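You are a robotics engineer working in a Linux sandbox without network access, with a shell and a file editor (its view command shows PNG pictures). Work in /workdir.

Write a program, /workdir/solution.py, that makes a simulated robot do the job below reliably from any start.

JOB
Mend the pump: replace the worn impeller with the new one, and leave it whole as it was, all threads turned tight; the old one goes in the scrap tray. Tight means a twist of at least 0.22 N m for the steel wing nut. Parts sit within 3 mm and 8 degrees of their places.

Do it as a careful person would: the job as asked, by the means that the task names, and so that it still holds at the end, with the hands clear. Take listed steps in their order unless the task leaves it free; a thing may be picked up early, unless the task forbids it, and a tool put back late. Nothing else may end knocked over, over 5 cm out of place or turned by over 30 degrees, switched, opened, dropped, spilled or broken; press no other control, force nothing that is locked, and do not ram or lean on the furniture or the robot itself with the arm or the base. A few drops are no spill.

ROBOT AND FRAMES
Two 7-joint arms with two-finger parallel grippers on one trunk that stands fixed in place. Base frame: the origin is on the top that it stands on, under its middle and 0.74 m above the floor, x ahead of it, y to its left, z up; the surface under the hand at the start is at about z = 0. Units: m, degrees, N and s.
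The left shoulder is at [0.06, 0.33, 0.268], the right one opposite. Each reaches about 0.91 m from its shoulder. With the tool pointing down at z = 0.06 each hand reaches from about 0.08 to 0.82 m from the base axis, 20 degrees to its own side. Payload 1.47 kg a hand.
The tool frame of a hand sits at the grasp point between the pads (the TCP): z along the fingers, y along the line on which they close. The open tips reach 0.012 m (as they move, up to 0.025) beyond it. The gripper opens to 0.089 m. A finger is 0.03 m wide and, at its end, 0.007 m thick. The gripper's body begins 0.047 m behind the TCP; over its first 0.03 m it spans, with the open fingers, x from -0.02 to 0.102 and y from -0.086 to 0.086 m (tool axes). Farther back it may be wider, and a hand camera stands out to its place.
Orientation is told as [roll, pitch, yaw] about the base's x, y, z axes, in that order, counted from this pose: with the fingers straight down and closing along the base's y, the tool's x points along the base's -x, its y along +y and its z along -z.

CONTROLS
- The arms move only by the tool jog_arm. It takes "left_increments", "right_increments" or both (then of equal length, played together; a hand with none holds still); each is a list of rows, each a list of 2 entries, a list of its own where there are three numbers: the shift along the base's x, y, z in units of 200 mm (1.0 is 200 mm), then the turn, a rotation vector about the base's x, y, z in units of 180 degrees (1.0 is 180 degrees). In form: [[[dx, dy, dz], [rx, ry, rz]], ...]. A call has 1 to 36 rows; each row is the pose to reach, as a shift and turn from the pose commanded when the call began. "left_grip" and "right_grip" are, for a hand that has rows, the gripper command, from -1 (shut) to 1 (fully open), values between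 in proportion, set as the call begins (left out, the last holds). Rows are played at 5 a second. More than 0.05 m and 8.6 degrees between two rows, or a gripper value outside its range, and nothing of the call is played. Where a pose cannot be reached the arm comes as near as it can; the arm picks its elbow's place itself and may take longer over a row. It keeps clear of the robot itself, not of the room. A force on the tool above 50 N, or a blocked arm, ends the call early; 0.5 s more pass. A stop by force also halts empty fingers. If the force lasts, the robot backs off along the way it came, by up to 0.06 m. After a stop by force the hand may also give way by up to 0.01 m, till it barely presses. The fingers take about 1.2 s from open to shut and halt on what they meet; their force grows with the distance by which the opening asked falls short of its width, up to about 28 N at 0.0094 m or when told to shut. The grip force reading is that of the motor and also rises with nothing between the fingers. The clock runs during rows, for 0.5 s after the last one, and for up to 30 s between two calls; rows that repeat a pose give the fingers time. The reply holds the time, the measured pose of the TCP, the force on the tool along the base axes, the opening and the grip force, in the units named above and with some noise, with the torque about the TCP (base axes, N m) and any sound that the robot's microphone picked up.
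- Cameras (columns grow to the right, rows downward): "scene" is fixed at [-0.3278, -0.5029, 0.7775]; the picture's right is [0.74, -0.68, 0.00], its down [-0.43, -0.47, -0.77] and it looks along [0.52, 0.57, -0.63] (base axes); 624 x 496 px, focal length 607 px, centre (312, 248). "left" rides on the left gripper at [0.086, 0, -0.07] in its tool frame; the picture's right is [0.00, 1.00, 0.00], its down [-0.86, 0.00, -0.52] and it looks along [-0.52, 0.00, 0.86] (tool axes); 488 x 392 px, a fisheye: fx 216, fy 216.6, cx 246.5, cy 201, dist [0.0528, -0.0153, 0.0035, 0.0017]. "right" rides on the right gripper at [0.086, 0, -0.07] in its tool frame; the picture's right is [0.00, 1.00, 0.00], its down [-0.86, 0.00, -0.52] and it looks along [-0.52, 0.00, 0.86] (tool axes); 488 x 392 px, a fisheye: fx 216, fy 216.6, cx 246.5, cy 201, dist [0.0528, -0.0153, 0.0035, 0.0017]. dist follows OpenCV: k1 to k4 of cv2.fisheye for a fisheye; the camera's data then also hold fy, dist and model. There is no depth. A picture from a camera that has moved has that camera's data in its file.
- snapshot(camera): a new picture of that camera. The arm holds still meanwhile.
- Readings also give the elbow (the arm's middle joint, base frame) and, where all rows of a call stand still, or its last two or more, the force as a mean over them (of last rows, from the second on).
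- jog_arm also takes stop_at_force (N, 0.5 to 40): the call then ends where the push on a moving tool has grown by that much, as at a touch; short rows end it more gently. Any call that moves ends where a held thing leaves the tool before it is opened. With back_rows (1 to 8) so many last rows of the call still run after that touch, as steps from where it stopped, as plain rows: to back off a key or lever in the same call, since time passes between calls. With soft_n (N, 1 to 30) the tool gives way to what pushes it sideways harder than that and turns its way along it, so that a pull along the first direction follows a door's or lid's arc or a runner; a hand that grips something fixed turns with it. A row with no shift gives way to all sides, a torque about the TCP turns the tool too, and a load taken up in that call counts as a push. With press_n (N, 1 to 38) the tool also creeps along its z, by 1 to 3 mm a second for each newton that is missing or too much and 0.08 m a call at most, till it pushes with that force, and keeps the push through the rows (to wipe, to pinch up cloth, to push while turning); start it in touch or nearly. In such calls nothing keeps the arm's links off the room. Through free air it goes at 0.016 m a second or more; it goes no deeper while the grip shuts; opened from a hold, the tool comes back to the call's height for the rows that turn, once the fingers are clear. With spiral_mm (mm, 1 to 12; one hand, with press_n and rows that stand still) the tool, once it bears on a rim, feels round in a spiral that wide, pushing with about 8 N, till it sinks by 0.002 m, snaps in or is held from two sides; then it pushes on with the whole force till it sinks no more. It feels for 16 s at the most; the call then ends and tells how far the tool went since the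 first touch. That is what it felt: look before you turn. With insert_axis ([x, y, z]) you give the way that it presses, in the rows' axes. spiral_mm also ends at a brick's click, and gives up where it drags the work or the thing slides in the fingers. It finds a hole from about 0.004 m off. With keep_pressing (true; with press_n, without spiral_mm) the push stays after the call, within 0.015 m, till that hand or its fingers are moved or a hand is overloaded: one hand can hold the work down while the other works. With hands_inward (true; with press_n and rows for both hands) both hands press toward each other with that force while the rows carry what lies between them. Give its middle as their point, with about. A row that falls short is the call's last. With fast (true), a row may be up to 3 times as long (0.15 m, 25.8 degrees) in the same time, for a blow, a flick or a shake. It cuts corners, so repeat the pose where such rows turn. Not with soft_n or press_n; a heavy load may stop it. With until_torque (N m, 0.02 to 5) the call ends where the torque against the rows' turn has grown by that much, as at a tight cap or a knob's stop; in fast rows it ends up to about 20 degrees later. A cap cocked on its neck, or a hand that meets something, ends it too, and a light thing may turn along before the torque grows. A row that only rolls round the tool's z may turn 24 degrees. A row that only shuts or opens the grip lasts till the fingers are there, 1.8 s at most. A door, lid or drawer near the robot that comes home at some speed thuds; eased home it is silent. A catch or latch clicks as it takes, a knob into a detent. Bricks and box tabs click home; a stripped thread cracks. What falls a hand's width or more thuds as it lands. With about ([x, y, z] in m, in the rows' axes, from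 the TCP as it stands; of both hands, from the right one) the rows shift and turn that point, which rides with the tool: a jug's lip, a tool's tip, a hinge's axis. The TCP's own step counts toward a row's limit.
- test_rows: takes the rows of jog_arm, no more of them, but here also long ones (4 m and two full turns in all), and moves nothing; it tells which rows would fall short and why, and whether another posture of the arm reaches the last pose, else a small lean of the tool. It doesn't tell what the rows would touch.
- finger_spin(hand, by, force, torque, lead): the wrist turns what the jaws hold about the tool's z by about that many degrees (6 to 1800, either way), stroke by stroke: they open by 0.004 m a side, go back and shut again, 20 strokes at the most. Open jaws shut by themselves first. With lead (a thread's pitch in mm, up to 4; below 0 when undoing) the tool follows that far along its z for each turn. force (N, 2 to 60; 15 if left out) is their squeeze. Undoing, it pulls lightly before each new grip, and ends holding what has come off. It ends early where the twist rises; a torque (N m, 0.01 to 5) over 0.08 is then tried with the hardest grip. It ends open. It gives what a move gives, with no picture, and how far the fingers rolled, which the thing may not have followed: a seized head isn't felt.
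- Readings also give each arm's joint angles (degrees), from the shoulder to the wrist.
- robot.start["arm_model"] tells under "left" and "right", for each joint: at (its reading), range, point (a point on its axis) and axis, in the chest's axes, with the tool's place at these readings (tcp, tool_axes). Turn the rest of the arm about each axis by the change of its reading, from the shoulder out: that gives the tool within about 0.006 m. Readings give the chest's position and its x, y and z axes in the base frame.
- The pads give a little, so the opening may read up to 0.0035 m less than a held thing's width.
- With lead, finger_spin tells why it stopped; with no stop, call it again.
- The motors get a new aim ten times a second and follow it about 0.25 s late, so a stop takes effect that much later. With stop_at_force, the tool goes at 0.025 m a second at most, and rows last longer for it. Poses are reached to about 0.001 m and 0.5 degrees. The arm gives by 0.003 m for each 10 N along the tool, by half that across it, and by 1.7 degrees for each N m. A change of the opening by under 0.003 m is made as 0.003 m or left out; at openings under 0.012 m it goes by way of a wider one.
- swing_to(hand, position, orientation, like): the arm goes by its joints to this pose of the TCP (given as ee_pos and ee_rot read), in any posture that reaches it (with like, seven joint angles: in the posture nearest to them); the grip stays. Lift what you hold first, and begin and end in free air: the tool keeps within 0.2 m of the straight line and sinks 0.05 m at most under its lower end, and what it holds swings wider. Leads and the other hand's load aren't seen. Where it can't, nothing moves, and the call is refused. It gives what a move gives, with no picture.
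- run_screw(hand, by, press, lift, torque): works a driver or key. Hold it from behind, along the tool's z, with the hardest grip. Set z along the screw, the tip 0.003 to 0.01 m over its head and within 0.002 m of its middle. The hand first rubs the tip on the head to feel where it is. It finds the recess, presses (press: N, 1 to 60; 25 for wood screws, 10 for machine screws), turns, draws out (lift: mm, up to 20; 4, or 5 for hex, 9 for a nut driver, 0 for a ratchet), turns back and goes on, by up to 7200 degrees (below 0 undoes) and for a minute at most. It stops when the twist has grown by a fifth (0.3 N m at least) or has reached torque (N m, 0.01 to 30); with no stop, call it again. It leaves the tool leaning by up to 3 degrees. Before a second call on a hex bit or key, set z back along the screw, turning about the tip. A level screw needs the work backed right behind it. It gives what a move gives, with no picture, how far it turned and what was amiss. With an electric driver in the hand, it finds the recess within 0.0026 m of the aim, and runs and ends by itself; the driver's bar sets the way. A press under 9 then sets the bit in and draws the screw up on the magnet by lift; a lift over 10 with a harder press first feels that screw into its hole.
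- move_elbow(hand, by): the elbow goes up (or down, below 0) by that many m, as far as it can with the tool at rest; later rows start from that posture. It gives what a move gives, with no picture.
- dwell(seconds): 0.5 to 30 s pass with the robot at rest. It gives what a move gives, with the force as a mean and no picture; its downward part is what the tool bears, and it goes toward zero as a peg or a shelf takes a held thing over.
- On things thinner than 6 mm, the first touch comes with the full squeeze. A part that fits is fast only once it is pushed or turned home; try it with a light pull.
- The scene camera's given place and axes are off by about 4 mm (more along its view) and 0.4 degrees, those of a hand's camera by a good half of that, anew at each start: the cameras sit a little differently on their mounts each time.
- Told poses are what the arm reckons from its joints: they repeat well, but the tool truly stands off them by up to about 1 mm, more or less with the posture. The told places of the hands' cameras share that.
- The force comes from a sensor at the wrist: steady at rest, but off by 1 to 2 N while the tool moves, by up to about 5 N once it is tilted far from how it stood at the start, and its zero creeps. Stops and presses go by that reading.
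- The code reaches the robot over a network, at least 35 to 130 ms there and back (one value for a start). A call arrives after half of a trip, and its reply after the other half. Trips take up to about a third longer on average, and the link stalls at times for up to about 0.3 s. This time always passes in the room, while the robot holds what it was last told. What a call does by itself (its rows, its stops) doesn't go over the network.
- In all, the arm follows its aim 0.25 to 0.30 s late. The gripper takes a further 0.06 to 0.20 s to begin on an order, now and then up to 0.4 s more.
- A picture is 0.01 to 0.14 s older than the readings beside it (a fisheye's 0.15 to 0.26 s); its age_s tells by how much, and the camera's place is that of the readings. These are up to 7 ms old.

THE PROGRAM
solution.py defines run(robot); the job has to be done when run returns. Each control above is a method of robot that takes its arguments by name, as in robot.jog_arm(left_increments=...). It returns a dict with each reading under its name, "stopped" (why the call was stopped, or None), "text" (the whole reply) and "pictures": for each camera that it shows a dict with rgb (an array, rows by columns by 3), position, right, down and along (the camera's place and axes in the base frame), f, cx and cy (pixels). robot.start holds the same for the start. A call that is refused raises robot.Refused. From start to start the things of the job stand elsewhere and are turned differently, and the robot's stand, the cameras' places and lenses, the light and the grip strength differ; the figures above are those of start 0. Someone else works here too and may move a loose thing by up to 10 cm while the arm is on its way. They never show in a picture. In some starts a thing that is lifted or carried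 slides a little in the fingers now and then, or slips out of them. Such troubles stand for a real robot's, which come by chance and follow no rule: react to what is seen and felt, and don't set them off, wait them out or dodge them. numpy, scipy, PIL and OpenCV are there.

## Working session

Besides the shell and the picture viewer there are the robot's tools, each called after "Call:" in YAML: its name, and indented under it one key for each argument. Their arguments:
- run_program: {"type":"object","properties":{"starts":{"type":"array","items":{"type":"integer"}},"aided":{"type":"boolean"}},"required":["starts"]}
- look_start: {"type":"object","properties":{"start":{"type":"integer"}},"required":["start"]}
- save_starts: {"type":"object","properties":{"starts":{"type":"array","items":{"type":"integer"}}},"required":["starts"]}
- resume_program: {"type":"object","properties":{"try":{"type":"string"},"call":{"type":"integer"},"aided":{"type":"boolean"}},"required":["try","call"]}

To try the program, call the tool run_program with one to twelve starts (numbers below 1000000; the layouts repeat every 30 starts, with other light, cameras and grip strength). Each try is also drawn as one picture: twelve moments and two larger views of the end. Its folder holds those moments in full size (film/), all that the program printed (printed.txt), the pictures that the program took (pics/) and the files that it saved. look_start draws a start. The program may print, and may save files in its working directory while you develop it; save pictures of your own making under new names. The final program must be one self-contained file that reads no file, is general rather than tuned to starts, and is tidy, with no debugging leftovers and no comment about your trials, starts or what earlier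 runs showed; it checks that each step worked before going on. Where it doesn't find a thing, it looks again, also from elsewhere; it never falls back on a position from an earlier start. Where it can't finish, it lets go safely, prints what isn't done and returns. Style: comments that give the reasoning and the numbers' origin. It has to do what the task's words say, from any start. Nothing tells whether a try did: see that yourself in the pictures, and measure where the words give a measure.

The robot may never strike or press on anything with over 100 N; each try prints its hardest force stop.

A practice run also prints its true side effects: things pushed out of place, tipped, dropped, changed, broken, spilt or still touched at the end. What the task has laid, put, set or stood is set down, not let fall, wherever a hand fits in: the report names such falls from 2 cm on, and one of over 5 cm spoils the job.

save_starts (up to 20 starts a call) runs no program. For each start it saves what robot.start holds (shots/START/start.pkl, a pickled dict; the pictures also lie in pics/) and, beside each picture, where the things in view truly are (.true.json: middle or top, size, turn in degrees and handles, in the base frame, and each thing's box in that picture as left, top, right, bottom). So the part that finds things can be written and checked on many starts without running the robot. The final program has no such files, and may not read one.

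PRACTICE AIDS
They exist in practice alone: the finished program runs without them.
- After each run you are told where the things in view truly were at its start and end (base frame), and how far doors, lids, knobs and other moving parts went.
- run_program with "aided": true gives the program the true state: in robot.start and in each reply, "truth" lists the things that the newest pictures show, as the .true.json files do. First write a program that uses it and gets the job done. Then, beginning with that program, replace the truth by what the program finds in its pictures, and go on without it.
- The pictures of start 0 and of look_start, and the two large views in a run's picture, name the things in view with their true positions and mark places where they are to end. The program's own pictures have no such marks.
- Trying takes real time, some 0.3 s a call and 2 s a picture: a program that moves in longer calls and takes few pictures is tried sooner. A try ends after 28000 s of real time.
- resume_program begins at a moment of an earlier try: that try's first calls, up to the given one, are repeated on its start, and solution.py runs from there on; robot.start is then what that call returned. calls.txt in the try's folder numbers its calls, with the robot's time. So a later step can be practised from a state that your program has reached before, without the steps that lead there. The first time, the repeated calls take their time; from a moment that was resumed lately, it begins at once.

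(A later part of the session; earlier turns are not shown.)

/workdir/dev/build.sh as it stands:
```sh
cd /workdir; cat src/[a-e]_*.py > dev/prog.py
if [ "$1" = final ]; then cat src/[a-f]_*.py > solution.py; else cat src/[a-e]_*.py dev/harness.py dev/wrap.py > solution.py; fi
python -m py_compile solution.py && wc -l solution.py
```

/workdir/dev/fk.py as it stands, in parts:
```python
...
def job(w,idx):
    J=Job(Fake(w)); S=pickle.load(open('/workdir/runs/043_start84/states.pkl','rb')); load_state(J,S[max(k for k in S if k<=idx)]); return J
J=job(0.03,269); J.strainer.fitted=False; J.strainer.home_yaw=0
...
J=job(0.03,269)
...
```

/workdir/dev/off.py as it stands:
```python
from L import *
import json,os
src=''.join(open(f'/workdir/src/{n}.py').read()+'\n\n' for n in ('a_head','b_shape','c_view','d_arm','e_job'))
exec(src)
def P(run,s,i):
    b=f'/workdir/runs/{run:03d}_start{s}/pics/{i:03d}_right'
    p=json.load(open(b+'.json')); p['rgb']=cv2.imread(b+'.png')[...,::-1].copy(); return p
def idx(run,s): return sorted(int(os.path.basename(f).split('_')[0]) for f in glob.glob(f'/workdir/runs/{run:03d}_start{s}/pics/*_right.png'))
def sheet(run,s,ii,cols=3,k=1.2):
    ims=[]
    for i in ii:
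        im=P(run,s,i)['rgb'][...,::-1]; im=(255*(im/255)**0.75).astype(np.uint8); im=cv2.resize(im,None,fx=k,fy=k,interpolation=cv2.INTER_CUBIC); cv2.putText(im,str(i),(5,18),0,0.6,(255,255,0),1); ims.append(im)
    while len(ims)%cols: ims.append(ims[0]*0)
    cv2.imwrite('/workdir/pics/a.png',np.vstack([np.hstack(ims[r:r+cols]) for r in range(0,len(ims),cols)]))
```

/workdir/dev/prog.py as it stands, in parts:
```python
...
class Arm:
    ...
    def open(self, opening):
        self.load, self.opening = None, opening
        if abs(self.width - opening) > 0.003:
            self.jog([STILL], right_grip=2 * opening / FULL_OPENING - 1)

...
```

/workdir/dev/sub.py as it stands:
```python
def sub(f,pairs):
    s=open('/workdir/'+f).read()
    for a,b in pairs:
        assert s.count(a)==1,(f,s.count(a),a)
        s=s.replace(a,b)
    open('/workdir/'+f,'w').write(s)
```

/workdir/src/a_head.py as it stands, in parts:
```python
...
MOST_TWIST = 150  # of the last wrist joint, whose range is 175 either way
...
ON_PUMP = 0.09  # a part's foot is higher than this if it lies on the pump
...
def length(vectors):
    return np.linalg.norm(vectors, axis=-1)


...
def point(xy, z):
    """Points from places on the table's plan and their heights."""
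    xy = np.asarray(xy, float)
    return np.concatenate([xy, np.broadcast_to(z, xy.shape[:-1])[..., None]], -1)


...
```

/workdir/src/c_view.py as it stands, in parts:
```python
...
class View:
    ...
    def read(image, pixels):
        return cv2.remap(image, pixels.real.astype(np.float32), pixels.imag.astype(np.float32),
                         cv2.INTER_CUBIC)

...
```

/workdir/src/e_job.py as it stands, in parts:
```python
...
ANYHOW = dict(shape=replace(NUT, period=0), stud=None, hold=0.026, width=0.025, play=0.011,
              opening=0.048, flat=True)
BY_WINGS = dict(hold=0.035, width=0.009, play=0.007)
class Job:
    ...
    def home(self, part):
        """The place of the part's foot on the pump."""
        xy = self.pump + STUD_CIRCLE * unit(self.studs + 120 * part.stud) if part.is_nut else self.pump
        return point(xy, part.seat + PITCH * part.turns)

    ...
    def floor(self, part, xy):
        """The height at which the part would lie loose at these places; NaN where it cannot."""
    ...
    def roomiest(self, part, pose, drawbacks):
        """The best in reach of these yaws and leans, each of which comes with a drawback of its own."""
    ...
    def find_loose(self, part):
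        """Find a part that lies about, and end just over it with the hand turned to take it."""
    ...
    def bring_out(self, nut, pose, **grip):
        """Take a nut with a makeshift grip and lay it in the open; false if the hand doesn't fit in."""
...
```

```bash
cd /workdir; sed -n '331,$p' src/e_job.py
```

```text
                apart = max(room_for(part) + other.shape.radius, room_for(other) + part.shape.radius)
                spare = np.minimum(spare, length(cells - xy) - apart)
            options = []
            for turn in (0, -30, 30, -60, 60):
                margin = np.minimum(spare, self.table.hand_room(cells, middle + turn, 0))
                # A margin of 0.008 comes first, then one of 0.02, then a short way. At 0.26 from
                # the pump the hand can still take a part that someone moves 0.1 toward it.
                cost = (abs(length(cells - self.pump) - 0.26) + 0.0003 * abs(turn) + 2 * stretch
                        - 8 * np.minimum(margin, 0.02) - 100 * np.minimum(margin - 0.008, 0))
                best = cost.argmin()
                options.append((cost[best], margin[best], cells[best], middle[best] + turn))
            _, margin, part.spot, part.hand_yaw = min(options, key=lambda option: option[0])
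            if margin < -0.005:
                raise Trouble(f'there is no room to lay the {part.name} down')
            taken.append((part.spot, part))

    # -- handling parts

    def grasp(self, part, yaw):
        part.lean = self.arm.lean
        arm, target = self.arm, part.grip(point(part.xy, part.foot), yaw)
        # Where the hand has been held up before, it opens only as far as its aim calls for.
        cramped = any(length(xy - target[:2]) < 0.02 for xy, _, _ in arm.blocked)
        arm.open(part.width + part.play + 0.004 if cramped else part.opening)
        self.travel(backed_off(target, yaw, arm.lean, 0.045), yaw, arm.lean)
        if arm.feel(target - arm.pos, 5, step=0.005) or length(target - arm.pos) > 0.005:
            raise arm.held_up(f'the {part.name}')
        arm.settle(target, yaw)
        if part.flat:
            arm.feel_to(target[2] - 0.007, 2.5, step=0.0015)
        arm.grip(part)

    def let_go(self, part):
        self.arm.open(part.opening)
        self.arm.back_off(0.045)

    def lift_off(self, part):
        """Draw the held part off its studs or shaft. The cap pops off, which can stop the first pull."""
        z = part.clear + part.held_at + 0.008
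        if self.arm.pos[2] < z and all(self.arm.feel_to(z, 20, step=0.005) for _ in range(2)):
            self.let_go(part)
            raise Trouble(f'the {part.name} sticks')
        part.fitted = False
        if part is self.housing:
            self.gasket.fitted = False

    def draw_clear(self, part):
        """Draw the held part out from under the pump's overhang, just over the tray's rim."""
        apart = HOUSING.radius + part.shape.radius
        if part.foot < ON_PUMP and length(part.xy - self.pump) < apart - 0.005:
            ends = self.pump + apart * unit(bearing(part.xy - self.pump) + np.arange(-30, 31, 5))
            room = np.minimum(sample(self.table.tall, ends) - part.shape.radius, 0.01)
            way = ends[(room - 0.1 * length(ends - part.xy)).argmax()] - part.xy
            self.arm.feel_to(part.held_at + 0.032, 6, step=0.005)
            self.arm.feel(point(way, 0), 6, step=0.005)

    def pick_up(self, part):
        if not part.fitted:
            self.find_loose(part)
            if part.foot > ON_PUMP and self.bring_out(part, np.r_[part.xy, part.foot, part.yaw], **BY_WINGS):
                self.find_loose(part)
            self.grasp(part, self.arm.yaw + (self.wings_off(part) if part.is_nut else 0))
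            self.draw_clear(part)
        elif part.is_nut:
            self.unscrew(part)
            self.lift_off(part)
        else:
            self.find_on_pump(part, part.hand_yaw, part.lean)
            self.grasp(part, self.arm.yaw)
            self.lift_off(part)

    def lay_in_the_open(self, part):
        """For a part that was fetched from a tight corner, and can't be used as it is held."""
        self.plan_spots([part])
        hand = self.hand_pose(part, np.r_[part.spot, 0, part.hand_yaw])
        if hand:
            part.hand_yaw = hand[0]
        self.set_down(part, part.spot)
        part.lean = 0.0

    def fetch(self, part, foot, yaw, lean):
        """Take a part that has fallen awkwardly, and lift it well over the pump."""
        part.xy, part.foot, part.fitted = foot[:2], foot[2], False
        self.travel(backed_off(part.grip(foot, yaw), yaw, lean, 0.07), yaw, lean)
        self.grasp(part, yaw)
        if foot[2] > ON_PUMP:
            self.lift_off(part)
        self.draw_clear(part)
        self.arm.back_off(OVER_PUMP + 0.03 + part.hold - self.arm.pos[2])

    def lay_level(self, part, views):
        """If the part has fallen onto something, take it along its own axis and lay it on the table."""
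        face, axis, score = find_askew(views, part, part.xy)
        if score < 1.15 * FOUND:
            return
        foot = face + (part.hold - part.shape.face[0]) * axis - part.hold * UP
        # The search is good to 0.003 m and 5 degrees.
        floor = point(foot[:2], np.nan_to_num(self.floor(part, foot[:2])))
        if length(axis[:2]) < np.sin(np.radians(8)) and length(foot - [floor, self.home(part)]).min() < 0.005:
            return
        if length(foot[:2] - self.pump) < 0.04 and foot[2] < ON_PUMP:
            return  # the motor's flange is as wide as the strainer
        # At a lean of over 28 the camera is lower than the fingertips.
        drawbacks = {}
        for yaw in easy_yaw(foot) + sorted(range(-140, 141, 10), key=abs):
            along, across = -np.degrees(np.arcsin(unit([yaw, yaw + 90]) @ axis[:2]))
            lean = min(4.0 * round(along / 4), 28)
            drawbacks[yaw, lean] = 0.004 * max(np.hypot(along - lean, across) - 2, 0)
        hand = self.roomiest(part, foot, drawbacks)
        if hand:
            self.fetch(part, foot, *hand)
            part.lean = 0.0
            self.lay_in_the_open(part)

    def wings_off(self, nut):
        """The turn from the hand to the nut's wings, unless the hand stands off them for room."""
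        arm, pose = self.arm, np.r_[nut.xy, nut.foot]
        off = wrap(nut.yaw - arm.yaw, 180)
        now, in_line = (self.want_of_room(nut, pose, arm.yaw + turn, arm.lean) for turn in (0, off))
        return off * (in_line < now + 0.002)

    def set_down(self, part, xy):
        """Lower the part till it bears, and only then let go."""
        floor = np.nan_to_num(self.floor(part, xy))
        arm, z, before = self.arm, floor + part.held_at, self.arm.yaw
        self.travel(part.grip(point(xy, floor + 0.065), part.hand_yaw), part.hand_yaw, part.lean)
        if arm.feel_to(z + 0.012, 4, step=0.006) and arm.pos[2] > z + 0.016:
            self.table.mark(xy, 0.03)
            part.spot = None
            raise Trouble(f'something lies where the {part.name} was to go')
        arm.feel_to(z - 0.005, 2.5, step=0.002)
        part.foot, part.yaw = floor, part.yaw + arm.yaw - before
        self.let_go(part)

    def sink(self, part, rest):
        """Lower the held part till its foot is at rest; where it bears on a rim, feel for the hole."""
        arm, z = self.arm, rest + part.held_at
        for tries_left in (2, 1, 0):
            arm.feel_to(z - 0.004, 4, step=0.003)
            if arm.pos[2] < z + 0.0025:
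                return True
            if tries_left:
                arm.spiral()
        return False

    def click_home(self):
        """Push the cap on, 3 N more at a time. It takes about 11 N; at 21 it slides in the fingers."""
        arm, idle, depth = self.arm, self.arm.push, 0.0
        while not arm.snapped and arm.push < idle + 17 and depth < 0.01:
            arm.nudge(-0.001)
            depth += 0.001
        arm.nudge(max(depth - 0.001, 0))
        return arm.snapped

    def centre_gasket(self):
        """Push it from between each two studs with shut fingers, so that it drops round the spigot."""
        arm, easy, z = self.arm, easy_yaw(self.pump), self.gasket.seat + FINGER_TIP + 0.001
        arm.open(0.0)
        for way in self.studs + np.array([60, 180, 300]):
            # The studs let it lie up to 0.007 off; the finger, 0.007 thick, ends 0.0008 past its rim.
            start, end = point(self.pump + np.outer([0.072, 0.0622], unit(way)), z)
            self.travel(start + UP * 0.02, easy + wrap(way + 90 - easy, 180), 0.0)
            arm.feel(start - arm.pos, 4, step=0.004)
            arm.feel(end - arm.pos, 3, step=0.002)
            arm.move(start)
        arm.back_off(0.08)

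    # -- the wing nuts

    def turn(self, nut, degrees, step=23.0, torque=1.0, **options):
        """Turn the held nut, following its thread; true if it resisted with that torque."""
        arm, before = self.arm, self.arm.yaw
        resisted = arm.roll(degrees, PITCH * degrees / 360, step, until_torque=torque, **options)
        nut.turns += (arm.yaw - before) / 360
        # Under load the wings lag some 9 degrees behind the pads.
        nut.foot, nut.yaw = self.home(nut)[2], arm.yaw - 9 * np.sign(degrees) * resisted
        return resisted

    def stroke(self, nut, sense, most=360, step=23.0, torque=1.0):
        """Take the nut afresh and turn it as far as the wrist goes with ease; sense 1 undoes it."""
        arm, middle = self.arm, easy_yaw(nut.xy)
        start = middle - 35 * sense
        start += wrap(nut.yaw - start, 180)
        target = point(nut.xy, nut.foot + nut.hold)
        if length(arm.pos - target) > 0.01:
            self.grasp(nut, start)
        else:
            arm.open(nut.opening)
            arm.roll(start - arm.yaw)
            arm.settle(target, within=0.0008)
            arm.grip(nut)
        # Pads that shut askew on the wings twist them already, and the stop counts from there.
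        growth = max(torque + sense * arm.twist, 0.03)
        return self.turn(nut, sense * min(most, abs(middle + 90 * sense - start)), step, growth)

    def tip_over(self, nut):
        """Lay a nut that stands on its head on its side, by a push of 0.01 against its body."""
        arm, start = self.arm, point(nut.xy, nut.foot + FINGER_TIP + 0.01)
        way = (0.01 + (nut.opening - nut.width) / 2) * unit(arm.yaw + 90)
        if not arm.feel(start - arm.pos, 5, step=0.005):
            arm.feel(point(way, 0), 4, step=0.005)

    def place_to_lie_back(self, nut, turn):
        """A free spot and a yaw for standing a nut up; it is brought with the hand turned by turn."""
        table, cells = self.table, GRID[::4, ::4].reshape(-1, 2)
        spare = np.min([sample(table.bare, cells)] + [length(cells - other.xy) - other.shape.radius
                                                      for other in self.neighbours(nut)], 0)
        cells = cells[(spare > 0.04) & (cells[:, 0] > 0.21)]
        # A hand that lay back in line with the forearm would flip the wrist over.
        spots, turns = np.repeat(cells, 6, 0), np.tile([45, -45, 65, -65, 85, -85], len(cells))
        yaws = easy_yaw(spots) + turns
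        # Lying back, the hand is 0.3 long, and the near end of its body is only 0.03 over the table.
        rooms = [table.hand_room(spots + back * unit(yaws), yaws, 0) for back in (0, 0.1, 0.2, 0.25)]
        room = np.min(rooms + [table.hand_room(spots, yaws + turn, 0)], 0)
        low = np.min([sample(table.bare, spots + 0.07 * unit(yaws + side)) for side in (-50, 0, 50)], 0)
        # The arm does it best with both the TCP and the wrist some 0.42 out from the shoulder.
        wrists = spots + WRIST * np.sin(np.radians(-LYING_BACK)) * unit(yaws)
        cost = (sum(abs(length(xy - SHOULDER[:2]) - 0.42) for xy in (spots, wrists))
                + 0.001 * abs(turns) - 10 * np.minimum(room, 0.01) - 5 * np.minimum(low, 0.02))
        for best in sorted(np.flatnonzero(room > -0.01), key=cost.item)[:60]:
            way = point([spots[best]] * 4, [OVER_PUMP, 0.08, 0.08, 0.02])
            if self.arm.reaches(way, yaws[best], [0, 0, LYING_BACK, LYING_BACK]):
                return spots[best], yaws[best]
        raise Trouble('the hand has no room to stand a nut up')

    def bring_out(self, nut, pose, **grip):
        """Take a nut with a makeshift grip and lay it in the open; false if the hand doesn't fit in."""
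        held = replace(nut, spot=None, hand_yaw=None, lean=0.0, **grip)
        hand = self.hand_pose(held, pose)
        if hand:
            self.fetch(held, pose[:3], *hand)
            self.lay_in_the_open(held)
            nut.xy = held.xy
        return bool(hand)

    def clear_plate(self, nut, views):
        """See to a nut on its side on the strainer, where its colour doesn't tell it from the ground."""
        steps = np.array([0.0015, 0.0015, 0, 12])
        poses = lattice((*self.pump, STRAINER_TOP, 0), steps, (48, 48, 0, 15))
        poses = poses[self.floor(nut, poses[:, :2]) == STRAINER_TOP]
        for view in views if len(poses) and not nut.fitted else ():
            pose, _ = view.polish(TOPPLED_NUT, view.blurred(1).best(TOPPLED_NUT, poses), steps)
            if np.mean([each.polish(TOPPLED_NUT, pose, 2 * steps)[1] for each in views]) > 1.2 * FOUND:
                self.bring_out(nut, pose, **ANYHOW)
                return

    def stand_up(self, nut, near):
        """Set a nut that has fallen on its side back on its foot; false if none lies there.

        It is carried to a free spot, and taken again there by its wing tips, with its foot 0.007 out
        of the fingers. Then the hand lies back and sets it down on the edge of its foot.
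        """
        arm, easy = self.arm, easy_yaw(near)
        view = self.look(point(near + CAMERA_OFFSET * unit(easy), 0.31), easy)
        pose = next((pose for pose in view.toppled_nuts() if length(pose[:2] - near) < 0.02), None)
        if pose is None:
            return False
        pose[2] = self.floor(nut, near)
        by_tips = replace(nut, hold=0.026, width=0.034, opening=0.048, flat=True, lean=0.0)
        turns = {easy + wrap(pose[3] + turn - easy): turn for turn in (0, 180, 90, 270)}
        hand = self.roomiest(by_tips, pose, {(yaw, 0): 0 for yaw in turns if abs(yaw - easy) < MOST_TWIST})
        if not hand:
            if self.bring_out(nut, pose, **ANYHOW):
                raise Trouble(f'the {nut.name} lay on its side in a tight corner')
            return False
        turn = turns[hand[0]]
        lying = replace(by_tips, width=0.02, opening=0.034) if turn % 180 else by_tips
        spot, yaw = self.place_to_lie_back(nut, turn)
        lying.xy, lying.foot, lying.spot = pose[:2], pose[2], spot
        lying.hand_yaw = easy_yaw(spot) + wrap(yaw + turn - easy_yaw(spot))
        self.grasp(lying, hand[0])
        self.set_down(lying, spot)
        nut.xy = by_tips.xy = spot - 0.012 * unit(yaw)
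        by_tips.foot, by_tips.spot = 0.0, spot
        self.grasp(by_tips, yaw)
        arm.back_off(0.05)
        arm.move(arm.pos, yaw, LYING_BACK, stop_at_force=8)
        arm.feel_to(0.04, 4, step=0.005)
        arm.feel_to(0.025, 2.5, step=0.002)
        self.let_go(by_tips)
        arm.move(arm.pos, yaw, 0.0)
        nut.yaw = yaw + 90
        return True

    def is_fast(self):
        """Try the held nut with a light pull."""
        z = self.arm.pos[2]
        fast = self.arm.feel(UP * 0.003, 3, step=0.0015)
        if fast:
            self.arm.nudge(z - self.arm.pos[2])
        return fast

    def unscrew(self, nut):
        self.find_on_pump(nut)
        while nut.turns < THREAD_TURNS + 3:
            if self.stroke(nut, 1):
                raise Trouble(f'the {nut.name} will not turn')
            if nut.turns > THREAD_TURNS - 1.5 and not self.is_fast():
                nut.turns = THREAD_TURNS
                return
        raise Trouble(f'the {nut.name} does not come off')

    def screw_on(self, nut):
        """Start the thread with a light push, and run the nut down to a turn above its seat."""
        arm, wound_back = self.arm, self.arm.yaw
        for second_try in (False, True):
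            nut.turns = THREAD_TURNS
            arm.feel_to(self.home(nut)[2] + nut.hold - 0.004, 4, step=0.003)
            if second_try:
                arm.spiral()
            # A free nut takes next to no torque; 0.15 N m means that it is cocked.
            cocked = self.turn(nut, -220, torque=0.15, press_n=4)
            arm.nudge(0.002)  # takes the push off again
            if not cocked and self.is_fast():
                nut.fitted = True
                while nut.turns > 1.05 and not self.stroke(nut, -1, 360 * (nut.turns - 1), torque=0.15):
                    pass
                return True
            self.turn(nut, wound_back - arm.yaw)
        return False

    # -- the steps

    def lay_aside(self, part):
        self.plan_spots([other for other in self.nuts + self.covers if other.fitted or other is part])
        self.pick_up(part)
        self.set_down(part, part.spot)
        self.find_loose(part)

    def is_scrapped(self, part):
        self.find_tray()
        self.find_loose(part)
        return length(part.xy - self.tray) < 0.035

    def pick_up_for(self, part, xy):
        """Take the part in a way in which it can be set down at this place."""
        hand = self.hand_pose(part, np.r_[xy, np.nan_to_num(self.floor(part, xy)), 0])
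        if not hand:
            raise Trouble(f'the place for the {part.name} is out of reach')
        part.hand_yaw, part.lean = hand
        self.pick_up(part)

    def scrap(self, part):
        if not part.fitted and self.is_scrapped(part):
            return
        self.pick_up_for(part, self.tray)
        self.find_tray()
        self.set_down(part, self.tray)
        if not self.is_scrapped(part):
            raise Trouble(f'the {part.name} does not lie in the tray')

    def put_on(self, part):
        arm, loose = self.arm, not part.fitted
        if loose and part is self.housing and self.gasket.fitted:
            self.centre_gasket()
        self.pick_up(part)
        if part.lean and part.shape is not IMPELLER:
            self.lay_in_the_open(part)
            self.pick_up(part)
        if loose:
            part.spot, part.hand_yaw = part.xy, arm.yaw
        xy, turn = self.home(part)[:2], self.turn_home(part, part.yaw)
        yaw, rest = arm.yaw + turn, part.seat
        if part.is_nut:
            # The wrist is wound back, so that the first stroke is a long one.
            yaw = easy_yaw(xy) + 110
        elif part is self.gasket:
            # The fingers go down between two studs, till the inner one meets the spigot.
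            yaw, rest = easy_yaw(xy) + wrap(self.studs - 30 - easy_yaw(xy), 120), SPIGOT_TOP
        above = part.grip(point(xy, part.clear + 0.008), yaw)
        self.travel(above, yaw, part.lean)
        arm.settle(above, yaw)
        part.yaw += turn
        arm.snapped = False
        if part.is_nut:
            seated = self.screw_on(part)
        else:
            seated = self.sink(part, rest) and (part is not self.cap or self.click_home())
        if not seated:
            raise Trouble(f'the {part.name} does not go on')
        part.fitted = True
        self.let_go(part)
        if part is self.gasket:
            self.centre_gasket()
        self.find_on_pump(part)
        if abs(self.turn_home(part, part.yaw)) > 8:
            raise Trouble(f'the {part.name} sits turned')

    def stack_on_strainer(self, part):
        self.find_loose(self.strainer)
        self.pick_up_for(part, self.strainer.xy)
        self.set_down(part, self.strainer.xy)
        self.find_loose(part)

    def see_to_gasket(self, _):
        """If it has dropped from under the housing, the pump is opened once more to lay it in.

        It most likely lies in the housing's spot, and the table has no room for a second one.
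        """
        gasket, housing = self.gasket, self.housing
        if not gasket.fitted:
            gasket.xy = housing.spot
            self.find_loose(gasket)
            self.table.mark(gasket.xy, GASKET.radius)
            self.todo[1:1] = [('take off the housing', self.stack_on_strainer, housing),
                              *self.taking_off([self.cap, self.new]),
                              *self.putting_on([gasket, self.new, self.cap, housing])]

    def tighten(self, nut, torque, step):
        """Short rows end the turn gently, as the stop comes 0.25 s late."""
        self.find_on_pump(nut)
        for _ in range(10):
            if self.stroke(nut, -1, 36 * step - 1, step, torque):
                self.let_go(nut)
                return
        raise Trouble(f'the {nut.name} does not get tight')

    @staticmethod
    def unless_lost(step, part):
        """For a part that isn't needed yet: it may lie against another, and show once that is gone."""
        try:
            step(part)
        except Lost as lost:
            print(f'Trouble: {lost}; it is looked for again later')

    def taking_off(self, parts):
        return [(f'take off the {part.name}', self.lay_aside, part) for part in parts]

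    def putting_on(self, parts):
        return [(f'put on the {part.name}', self.put_on, part) for part in parts]

    def steps(self):
        """The job as a list of what to do, the step that does it, and the part that it is done to."""
        yield 'find the pump, the tray and the new impeller', lambda _: self.survey(), None
        for nut in self.nuts:
            yield f'take off the {nut.name}', partial(self.unless_lost, self.lay_aside), nut
        yield from self.taking_off(self.covers)
        yield 'put the worn impeller in the tray', partial(self.unless_lost, self.scrap), self.worn
        yield 'see that the shaft is bare', lambda _: self.find_on_pump(self.motor), None
        yield from self.putting_on([self.new, self.cap, self.housing])
        yield 'have the gasket under the housing', self.see_to_gasket, None
        yield from self.putting_on([self.ring, self.strainer] + self.nuts)
        # In rounds, so that the gasket is drawn down evenly. Each nut eases the others, so the last
        # round is made twice.
        for torque, step in ((0.1, 8), (0.25, 5), (TIGHT, 4), (TIGHT, 4)):
            tighten = partial(self.tighten, torque=torque, step=step)
            for nut in self.nuts:
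                yield f'tighten the {nut.name} to {torque} N m', tighten, nut
        yield 'see that the worn impeller is still in the tray', self.scrap, self.worn

    # -- when something goes wrong

    def free_hand(self):
        """Lay down what the hand holds, unless it is fast on the pump, and come clear."""
        arm, part = self.arm, self.arm.load
        if part is None:
            arm.open(arm.opening)
            arm.back_off(max(OVER_FALLEN - arm.pos[2], 0))
        elif part.is_nut and self.is_fast():
            self.let_go(part)
        else:
            if length(part.xy - self.pump) < 0.08:
                self.lift_off(part)
            if part.spot is None:
                self.plan_spots([part])
            self.set_down(part, part.spot)

    def take_stock(self, part):
        """See whether the part lies askew or is on the pump after all, and where the pump is now."""
        views = list(islice(self.look_round(part.xy), 3))
        (self.clear_plate if part.is_nut else self.lay_level)(part, views)
        part.fitted = length(part.xy - self.pump) < 0.12 and self.sits_on_pump(part)
        if part.is_nut or not part.fitted:
            self.sits_on_pump(self.top())

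    def make_room(self, part):
        """A large part may have been moved up to a small one, where the fingers would tip it."""
        for other in (self.strainer, self.housing):
            if part.shape.radius < 0.04 and not other.fitted and length(other.xy - part.xy) < 0.22:
                self.find_loose(other)
                if length(other.xy - part.xy) < other.shape.radius + part.shape.radius + 0.015:
                    self.lay_aside(other)

    def persist(self, step, part):
        """Try a step till it works; true if it did."""
        for attempt in range(TRIES):
            try:
                if attempt:
                    self.free_hand()
                    if part:
                        self.take_stock(part)
                    if part and not part.fitted:
                        self.make_room(part)
                step(part)
                return True
            except (Trouble, self.robot.Refused) as trouble:
                print(f'Trouble: {trouble}')
        return False

    def withdraw(self):
        """Leave the hand empty and clear; a load that can't be put away is set down where it is."""
        arm, failures = self.arm, (Trouble, self.robot.Refused)
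        with suppress(*failures):
            self.free_hand()
        with suppress(*failures):
            if arm.load:
                arm.feel_to(arm.load.held_at - 0.005, 3, step=0.004)
                self.let_go(arm.load)
        with suppress(*failures):
            self.travel(*LOOKOUTS[0], 0.0)

    def clear_left_arm(self):
        """The left hand waits out to its own side, at its height, clear of the right one's work."""
        shift = np.array([0.3, 0.5, 0.38]) - self.robot.start['left_ee_pos']
        steps = int(length(shift) / 0.04) + 1
        rows = [(shift * (i + 1) / steps, np.zeros(3)) for i in range(steps)]
        self.robot.jog_arm(left_increments=increments(rows))

    def mend(self):
        self.clear_left_arm()
        self.todo = list(self.steps())
        while self.todo and self.persist(*self.todo[0][1:]):
            self.todo.pop(0)
        self.withdraw()
        left = '; '.join(step[0] for step in self.todo)
        print(f'Not done: {left}.' if left else 'The pump is mended.')
```

```bash
cd /workdir; cat src/f_run.py; cat dev/fk.py
```

```text
def run(robot):
    Job(robot).mend()
from off import *
exec(open('wrap.py').read())
class Fake:
    class Refused(Exception): pass
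    def __init__(s,w):
        s.p=np.array([0.2,-0.05,0.27]); s.R=attitude(-110,0); s.w=0.05; s.W=w; s.start=s.out()
    def out(s):
        e=s.R.as_euler('xyz',degrees=True)
        return {'right_ee_pos':s.p.tolist(),'right_ee_rot':e.tolist(),'right_grip_width':s.w,'right_wrist_force':[0,0,0],'right_wrist_torque':[0,0,0],'stopped':None,'text':'every row is in reach','right_joint angles':[0]*6+[wrap(easy_yaw(s.p)-e[2])],'right_elbow':SHOULDER+[0,0,.3]}
    def test_rows(s,**k): return s.out()
    def jog_arm(s,right_increments,right_grip=None,**k):
        r=np.array(right_increments); d=np.diff(np.r_[np.zeros((1,2,3)),r],axis=0); assert (length(d[:,0])*0.2<0.05).all() and (length(d[:,1])*180<24).all()
        s.p=s.p+r[-1,0]*0.2; s.R=Rotation.from_rotvec(r[-1,1]*180,degrees=True)*s.R
        if right_grip is not None: s.w=s.W if right_grip==-1 else (right_grip+1)/2*0.089
        print('  ',np.round(s.p,3),np.round(s.R.as_euler('xyz',degrees=True)),round(s.w,3),k)
        return s.out()
def job(w,idx):
    J=Job(Fake(w)); S=pickle.load(open('/workdir/runs/043_start84/states.pkl','rb')); load_state(J,S[max(k for k in S if k<=idx)]); return J
J=job(0.03,269); J.strainer.fitted=False; J.strainer.home_yaw=0
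ax=Rotation.from_rotvec([10,12,0],degrees=True).apply(UP); print(ax)
import off; off.find_askew=lambda *a:(np.array([0.18,0.005,0.178]),ax,1.5)
try: J.lay_level(J.strainer,[])
except Trouble as t: print(t,J.strainer.xy)
J=job(0.03,269)
try: J.bring_out(J.nuts[2],np.array([0.165,-0.105,0]))
except Trouble as t: print(t,J.nuts[2].xy)
J=job(0.03,269)
try: J.bring_out(J.nuts[2],np.array([0.175,-0.045,0.167]))
except Trouble as t: print(t,J.nuts[2].xy)
J.clear_plate(J.nuts[2],[View(P(46,66,i),np.zeros(6)) for i in (786,790,797)])
```

```bash
cd /workdir; awk 'length>105{print FILENAME":"FNR": "length}' src/*.py; cat dev/sub.py; cat dev/mkdata.py; cat dev/harness.py dev/wrap.py
```

```text
src/e_job.py:390: 109
src/e_job.py:429: 110
src/e_job.py:591: 107
def sub(f,pairs):
    s=open('/workdir/'+f).read()
    for a,b in pairs:
        assert s.count(a)==1,(f,s.count(a),a)
        s=s.replace(a,b)
    open('/workdir/'+f,'w').write(s)
"""staged drops of every part, with the program's own recovery"""
import subprocess
subprocess.run(['sh','/workdir/dev/build.sh'])
src=open('/workdir/solution.py').read()+open('/workdir/dev/inject.py').read()+r'''
def experiment(J, L):
    arm = J.arm; I = Inject(J, L); out = I.out; end = time.time() + 62 * 60
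    J.todo = []
    globals()['print'] = lambda *a: out('     ', *a)
    if 'STATE' in globals(): load_state(J, STATE)
    else:
        J.clear_left_arm()
        if not J.persist(lambda _: J.survey(), None): return
    globals()['TRIES'] = 5
    ask = find_askew
    def logged(views, part, near):
        t0 = time.time(); r = ask(views, part, near)
        out('      askew', r[0] is not None and (np.round(r[0] - point(J.pump, 0), 3), np.round(r[1], 2)), round(r[2], 2), I.tell(part), '%.0fs' % (time.time() - t0)); return r
    globals()['find_askew'] = logged
    lr = J.look_round
    def look_round(near=None):
        for k, v in enumerate(lr(near)):
            yield v
            if k >= 4: return
    J.look_round = look_round
    def quiet(f, *a):
        try: f(*a); return True
        except (Trouble, L.Refused) as t: out('   x', t); return False
    def settle(part):
        t = I.true(part); part.fitted = False; part.lean = 0.0
        if t: part.xy = np.array(t['centre'][:2])
    def away(part):
        (J.lay_aside if part is not J.worn else J.scrap)(part)
    def recover(part):
        """true: laid aside; None: lost but off the pump; false: stuck"""
        L.snapshot(camera='right'); t = I.true(part)
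        out('DROP', part.name, I.at, '->', I.tell(part)); L.tag = 'dropped ' + part.name
        if t and not part.is_nut and t['tilt'] > 50 and t['centre'][2] < 0.08:
            out('   skipped'); quiet(J.free_hand); settle(part); return None
        first = [True]
        def step(p):
            if first: raise Trouble('staged %s' % first.pop())
            away(p)
        J.todo = [('dropped ' + part.name,)]
        try: r = J.persist(step, part)
        except Exception: r = False; out(traceback.format_exc()[-700:])
        quiet(J.free_hand); t = I.where(part); out('   RECOVERED' if r else '   FAILED', I.tell(part))
        if r: return True
        settle(part)
        return None if t is None or t['centre'][2] < 0.08 else False
    def late(part):
        J.pick_up(part); yaw = arm.yaw + J.turn_home(part, part.yaw) + I.rng.uniform(-10, 10)
        xy = J.home(part)[:2] + I.rng.uniform(0.003, 0.02) * unit(I.rng.uniform(0, 360))
        if part.is_nut: xy = J.pump + 0.75 * (xy - J.pump)
        z = max(part.clear, STUD_TOP) + I.rng.uniform(0.005, 0.06)
        J.travel(part.grip(point(xy, z), yaw), yaw, part.lean); I.at = ('late', np.round(xy - J.pump, 3).tolist(), round(z, 3))
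        o = arm.opening; arm.open(arm.width + 0.006); arm.opening = o; L.dwell(seconds=1.5)
    for part in J.nuts + J.covers + [J.worn]:
        if not part.fitted: continue
        if time.time() > end: break
        J.todo = [('off ' + part.name,)]
        if part in J.nuts[:2]:
            if not J.persist(away, part): break
            continue
        I.want = True; quiet(away, part)
        if I.want:
            I.want = False; r = J.persist(away, part)
        else: r = recover(part)
        if r and time.time() < end and quiet(late, part): r = recover(part)
        elif r: quiet(J.free_hand)
        if r is False: out('stuck', part.name); break
    quiet(J.withdraw)
'''
import sys,pickle,base64,zlib
if len(sys.argv)>3:
    run,s,idx=sys.argv[1:4]; S=pickle.load(open(f'/workdir/runs/{int(run):03d}_start{s}/states.pkl','rb')); S=S[max(k for k in S if k<=int(idx))]
    src+=f'''
import base64, zlib
STATE = pickle.loads(zlib.decompress(base64.b64decode({base64.b64encode(zlib.compress(pickle.dumps(S)))!r})))
'''
open('/workdir/solution.py','w').write(src); compile(src,'s','exec')
import pickle, time, traceback
class Logged:
    def __init__(s, robot):
        s._r = robot; s.start = robot.start; s.Refused = robot.Refused; s.log = []; s.tag = ''; s.t0 = time.time()
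        s.truth = robot.start.get('truth'); s.time = 0
    def note(s, *a):
        print('%d/%.0fs/%.0f' % (len(s.log), s.time, time.time() - s.t0), *a, flush=True)
    def save(s):
        pickle.dump(s.log, open('log.pkl', 'wb'))
    def __getattr__(s, name):
        def call(**k):
            o = getattr(s._r, name)(**k)
            e = {a: b for a, b in o.items() if a not in ('pictures', 'text') and not a.startswith(('left', 'chest'))}
            e['text'] = [l for l in o['text'].split('\n') if not l.startswith(('left_', 'right_', 'time', 'chest', 'left joints allow', 'right joints allow', 'stops so far'))]
            e['call'] = name; e['tag'] = s.tag
            e['args'] = {a: (b if 'increments' not in a else (len(b), b[-1])) for a, b in k.items()}
            if name == 'snapshot':
                p = dict(o['pictures'][k['camera']]); p['rgb'] = cv2.imencode('.png', p['rgb'])[1]; e['pic'] = p
            if o.get('truth') is not None:
                s.truth = o['truth']; e['truth'] = [t for t in o['truth'] if 'mailer' not in t['name']]
            s.time = o.get('time', s.time)
            s.log.append(e)
            return o
        return call
def dump_state(J):
    S = {k: getattr(J, k) for k in ('mount', 'tray', 'pump', 'studs')}
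    S['parts'] = {p.name: {k: getattr(p, k) for k in ('fitted', 'turns', 'xy', 'foot', 'yaw', 'home_yaw', 'spot', 'hand_yaw', 'lean')} for p in J.nuts + J.stack + [getattr(J, 'gasket', J.motor)]}
    S['table'] = J.table and (J.table.bare.astype(np.float16), J.table.tall.astype(np.float16), J.table.pump)
    S['todo'] = [s[0] for s in getattr(J, 'todo', [])]; S['opening'] = J.arm.opening
    return pickle.loads(pickle.dumps(S))
def load_state(J, S):
    for k in ('mount', 'tray', 'pump', 'studs'): setattr(J, k, S[k])
    for p in J.nuts + J.stack + [J.gasket]:
        for k, v in S['parts'].get(p.name, {}).items(): setattr(p, k, v)
    J.table = Table.__new__(Table); J.table.bare, J.table.tall = (a.astype(float) for a in S['table'][:2]); J.table.pump = S['table'][2]
    J.arm.opening = S['opening']
def run(robot):
    L = Logged(robot); J = Job(L); lines = []; states = {}
    import builtins
    def say(*a):
        lines.append('%d/%.0fs ' % (len(L.log), L.time) + ' '.join(map(str, a)))
    def pr(*a):
        say(*a); builtins.print(lines[-1][:110], flush=True)
    globals()['print'] = pr
    old = View.confirms
    def confirms(v, part, pose, score):
        ok = old(v, part, pose, score)
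        for e in L.log[::-1]:
            if 'pic' in e:
                e.setdefault('fits', []).append((part.name, pose.copy(), float(score), bool(ok))); e['mount'] = J.mount.copy(); break
        say('  see', part.name, np.round(pose, 4).tolist(), round(float(score), 2), ok)
        return ok
    View.confirms = confirms
    oldp = J.persist
    def persist(step, part):
        L.tag = J.todo[0][0] if J.todo else 'test'; say(L.tag, None if J.pump is None else np.round(J.pump, 4).tolist(), round(J.studs, 2))
        states[len(L.log)] = dump_state(J)
        r = oldp(step, part)
        open('steps.txt', 'w').write('\n'.join(lines))
        return r
    J.persist = persist
    try:
        if 'experiment' in globals(): experiment(J, L)
        else: J.mend()
    except Exception:
        pr(traceback.format_exc()[-600:]); builtins.print(traceback.format_exc()[-500:])
    open('steps.txt', 'w').write('\n'.join(lines)); L.save(); pickle.dump(states, open('states.pkl', 'wb'))
```

```bash
cd /workdir/dev; python - <<'E'
from sub import sub
sub('src/e_job.py',[
("""            if part.foot > ON_PUMP and self.bring_out(part, np.r_[part.xy, part.foot, part.yaw], **BY_WINGS):
                self.find_loose(part)
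""","""            pose = np.r_[part.xy, part.foot, part.yaw]
            if part.foot > ON_PUMP and self.bring_out(part, pose, **BY_WINGS):
                self.find_loose(part)
"""),
("""        floor = point(foot[:2], np.nan_to_num(self.floor(part, foot[:2])))
        if length(axis[:2]) < np.sin(np.radians(8)) and length(foot - [floor, self.home(part)]).min() < 0.005:
            return
""","""        rests = [point(foot[:2], np.nan_to_num(self.floor(part, foot[:2]))), self.home(part)]
        if length(axis[:2]) < np.sin(np.radians(8)) and length(foot - rests).min() < 0.005:
            return
"""),
("""        hand = self.roomiest(by_tips, pose, {(yaw, 0): 0 for yaw in turns if abs(yaw - easy) < MOST_TWIST})
""","""        hands = {(yaw, 0): 0 for yaw in turns if abs(yaw - easy) < MOST_TWIST}
        hand = self.roomiest(by_tips, pose, hands)
"""),
])
s=open('fk.py').read()
s=s.replace("J=job(0.03,269)\ntry: J.bring_out(J.nuts[2],np.array([0.165,-0.105,0]))","print('-- corner');J=job(0.03,269)\ntry: print(J.bring_out(J.nuts[2],np.array([0.165,-0.105,0,20]),**ANYHOW),J.nuts[2].xy)")
s=s.replace("J=job(0.03,269)\ntry: J.bring_out(J.nuts[2],np.array([0.175,-0.045,0.167]))","print('-- wings');J=job(0.009,269)\ntry: print(J.bring_out(J.nuts[2],np.array([0.175,-0.045,0.167,30]),**BY_WINGS),J.nuts[2].xy)")
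open('fk.py','w').write(s)
E
cd /workdir; sh dev/build.sh; cd dev; python fk.py 2>&1 | cut -c1-130 | tail -70
```

```text
1599 solution.py
[ 0.20685465 -0.17237887  0.96306629]
   [0.186 0.    0.276] [ -0.  16. -41.] 0.05 {}
   [0.186 0.    0.254] [  0.  16. -41.] 0.05 {}
   [0.186 0.    0.209] [  0.  16. -41.] 0.05 {'stop_at_force': 5}
   [0.186 0.    0.209] [  0.  16. -41.] 0.03 {}
   [0.186 0.    0.219] [  0.  16. -41.] 0.03 {'stop_at_force': 20}
   [0.186 0.    0.292] [  0.  16. -41.] 0.03 {}
   [0.21  0.21  0.262] [  -0.    0. -101.] 0.03 {}
   [0.21  0.21  0.122] [   0.    0. -101.] 0.03 {}
   [0.21  0.21  0.069] [   0.    0. -101.] 0.03 {'stop_at_force': 4}
   [0.21  0.21  0.052] [   0.    0. -101.] 0.03 {'stop_at_force': 2.5}
   [0.21  0.21  0.052] [   0.    0. -101.] 0.05 {}
   [0.21  0.21  0.097] [  -0.   -0. -101.] 0.05 {}
-- corner
   [ 0.227 -0.194  0.23 ] [  0. -28. 125.] 0.05 {}
   [ 0.186 -0.135  0.096] [  0. -28. 125.] 0.05 {}
   [ 0.179 -0.125  0.074] [  0. -28. 125.] 0.05 {}
   [ 0.165 -0.105  0.029] [  0. -28. 125.] 0.05 {'stop_at_force': 5}
   [ 0.165 -0.105  0.022] [  0. -28. 125.] 0.05 {'stop_at_force': 2.5}
   [ 0.165 -0.105  0.022] [  0. -28. 125.] 0.03 {}
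   [ 0.238 -0.209  0.261] [  0. -28. 125.] 0.03 {}
   [0.206 0.19  0.234] [  -0.  -28. -107.] 0.03 {}
   [0.21  0.21  0.094] [   0.  -28. -107.] 0.03 {}
   [0.21  0.21  0.041] [   0.  -28. -107.] 0.03 {'stop_at_force': 4}
   [0.21  0.21  0.024] [   0.  -28. -107.] 0.03 {'stop_at_force': 2.5}
   [0.21  0.21  0.024] [   0.  -28. -107.] 0.048 {}
   [0.215 0.226 0.069] [  -0.  -28. -107.] 0.048 {}
True [0.21 0.21]
-- wings
   [ 0.175 -0.045  0.272] [   0.    0. -150.] 0.05 {}
   [ 0.175 -0.045  0.272] [   0.    0. -150.] 0.042 {}
   [ 0.175 -0.045  0.247] [   0.    0. -150.] 0.042 {}
   [ 0.175 -0.045  0.202] [   0.    0. -150.] 0.042 {'stop_at_force': 5}
   [ 0.175 -0.045  0.202] [   0.    0. -150.] 0.009 {}
   [ 0.175 -0.045  0.218] [   0.    0. -150.] 0.009 {'stop_at_force': 20}
   [ 0.175 -0.045  0.27 ] [   0.    0. -150.] 0.009 {}
   [0.21 0.21 0.24] [   0.    0. -107.] 0.009 {}
   [0.21 0.21 0.1 ] [   0.    0. -107.] 0.009 {}
   [0.21  0.21  0.047] [   0.    0. -107.] 0.009 {'stop_at_force': 4}
   [0.21 0.21 0.03] [   0.    0. -107.] 0.009 {'stop_at_force': 2.5}
   [0.21 0.21 0.03] [   0.    0. -107.] 0.042 {}
   [0.21  0.21  0.075] [   0.    0. -107.] 0.042 {}
True [0.21 0.21]
```

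```bash
cd /workdir; ls -d runs/04[789]*; cat dev/inject.py; cd dev; python mkdata.py; nproc
```

```text
runs/047_start84
runs/048_start84
runs/049_start62
runs/049_start63
runs/049_start64
runs/049_start70
runs/049_start71
runs/049_start73
runs/049_start76
runs/049_start77

class Inject:
    """staged drops: opens the fingers at a random time of a carry"""
    def __init__(s, J, L):
        s.J, s.L, s.want, s.t0, s.at = J, L, False, None, None
        s.rng = np.random.default_rng(int(abs(sum(L.start['right_ee_pos']) + sum(L.start['right_joint angles'])) * 1e4 + time.time()))
        arm = J.arm; old, oldgrip = arm.jog, arm.grip
        s.p_near = 0.75
        def grip(part):
            oldgrip(part); s.z0, s.t0, s.T = arm.pos[2], None, s.rng.uniform(0.2, 2.8); s.near = s.rng.random() < s.p_near
        def jog(rows, **o):
            part = arm.load
            if s.want and part and 'until_torque' not in o and 'right_grip' not in o:
                t, last = s.L.time, np.zeros(3)
                for k, (shift, turn) in enumerate(rows):
                    t += max(0.2, length(shift - last) / 0.025) if 'stop_at_force' in o else 0.2; last = shift
                    if s.t0 is None and arm.pos[2] + shift[2] > s.z0 + 0.02: s.t0 = t
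                    if s.t0 is not None and (length(shift[:2]) > 0.012 if s.near else t >= s.t0 + s.T):
                        f = s.rng.uniform(0.07, 0.7) if s.near else 1
                        old(rows[:k] + [(shift * f, turn * f)], **o); s.want = False
                        s.at = (np.round(arm.pos[:2] - J.pump, 3).tolist(), round(arm.pos[2] - part.held_at, 3))
                        opening = arm.opening; arm.open(arm.width + 0.006); arm.opening = opening; s.L.dwell(seconds=1.5)
                        raise Trouble(f'the {part.name} was dropped')
            return old(rows, **o)
        arm.jog, arm.grip = jog, grip
    def out(s, *a):
        open('drops.txt', 'a').write('%d ' % len(s.L.log) + ' '.join(map(str, a)) + '\n')
    def true(s, part):
        key = {'wear ring': 'wear ring', 'impeller cap': 'cap'}.get(part.name, 'wing nut' if part.is_nut else part.name)
        ts = [t for t in s.L.truth or [] if key in t['name'] and 'centre' in t]
        if part.is_nut:
            ts = [t for t in ts if all(length(np.array(t['centre'][:2]) - o.xy) > 0.008 for o in s.J.nuts if o is not part)]
        return min(ts, key=lambda t: length(np.array(t['centre'][:2]) - part.xy)) if ts else None
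    def where(s, part):
        s.L.snapshot(camera='right')
        if s.true(part) is None: s.L.snapshot(camera='scene')
        for lookout in LOOKOUTS[::-1]:
            if s.true(part) is None: s.J.look(*lookout)
        return s.true(part)
    def tell(s, part):
        t = s.true(part)
        return t and (np.round(np.array(t['centre'][:2]) - s.J.pump, 3).tolist(), 'r %.3f' % length(np.array(t['centre'][:2]) - s.J.pump), 'z', t['foot_top_z'], 'tilt', t['tilt'])
1599 solution.py
2
```

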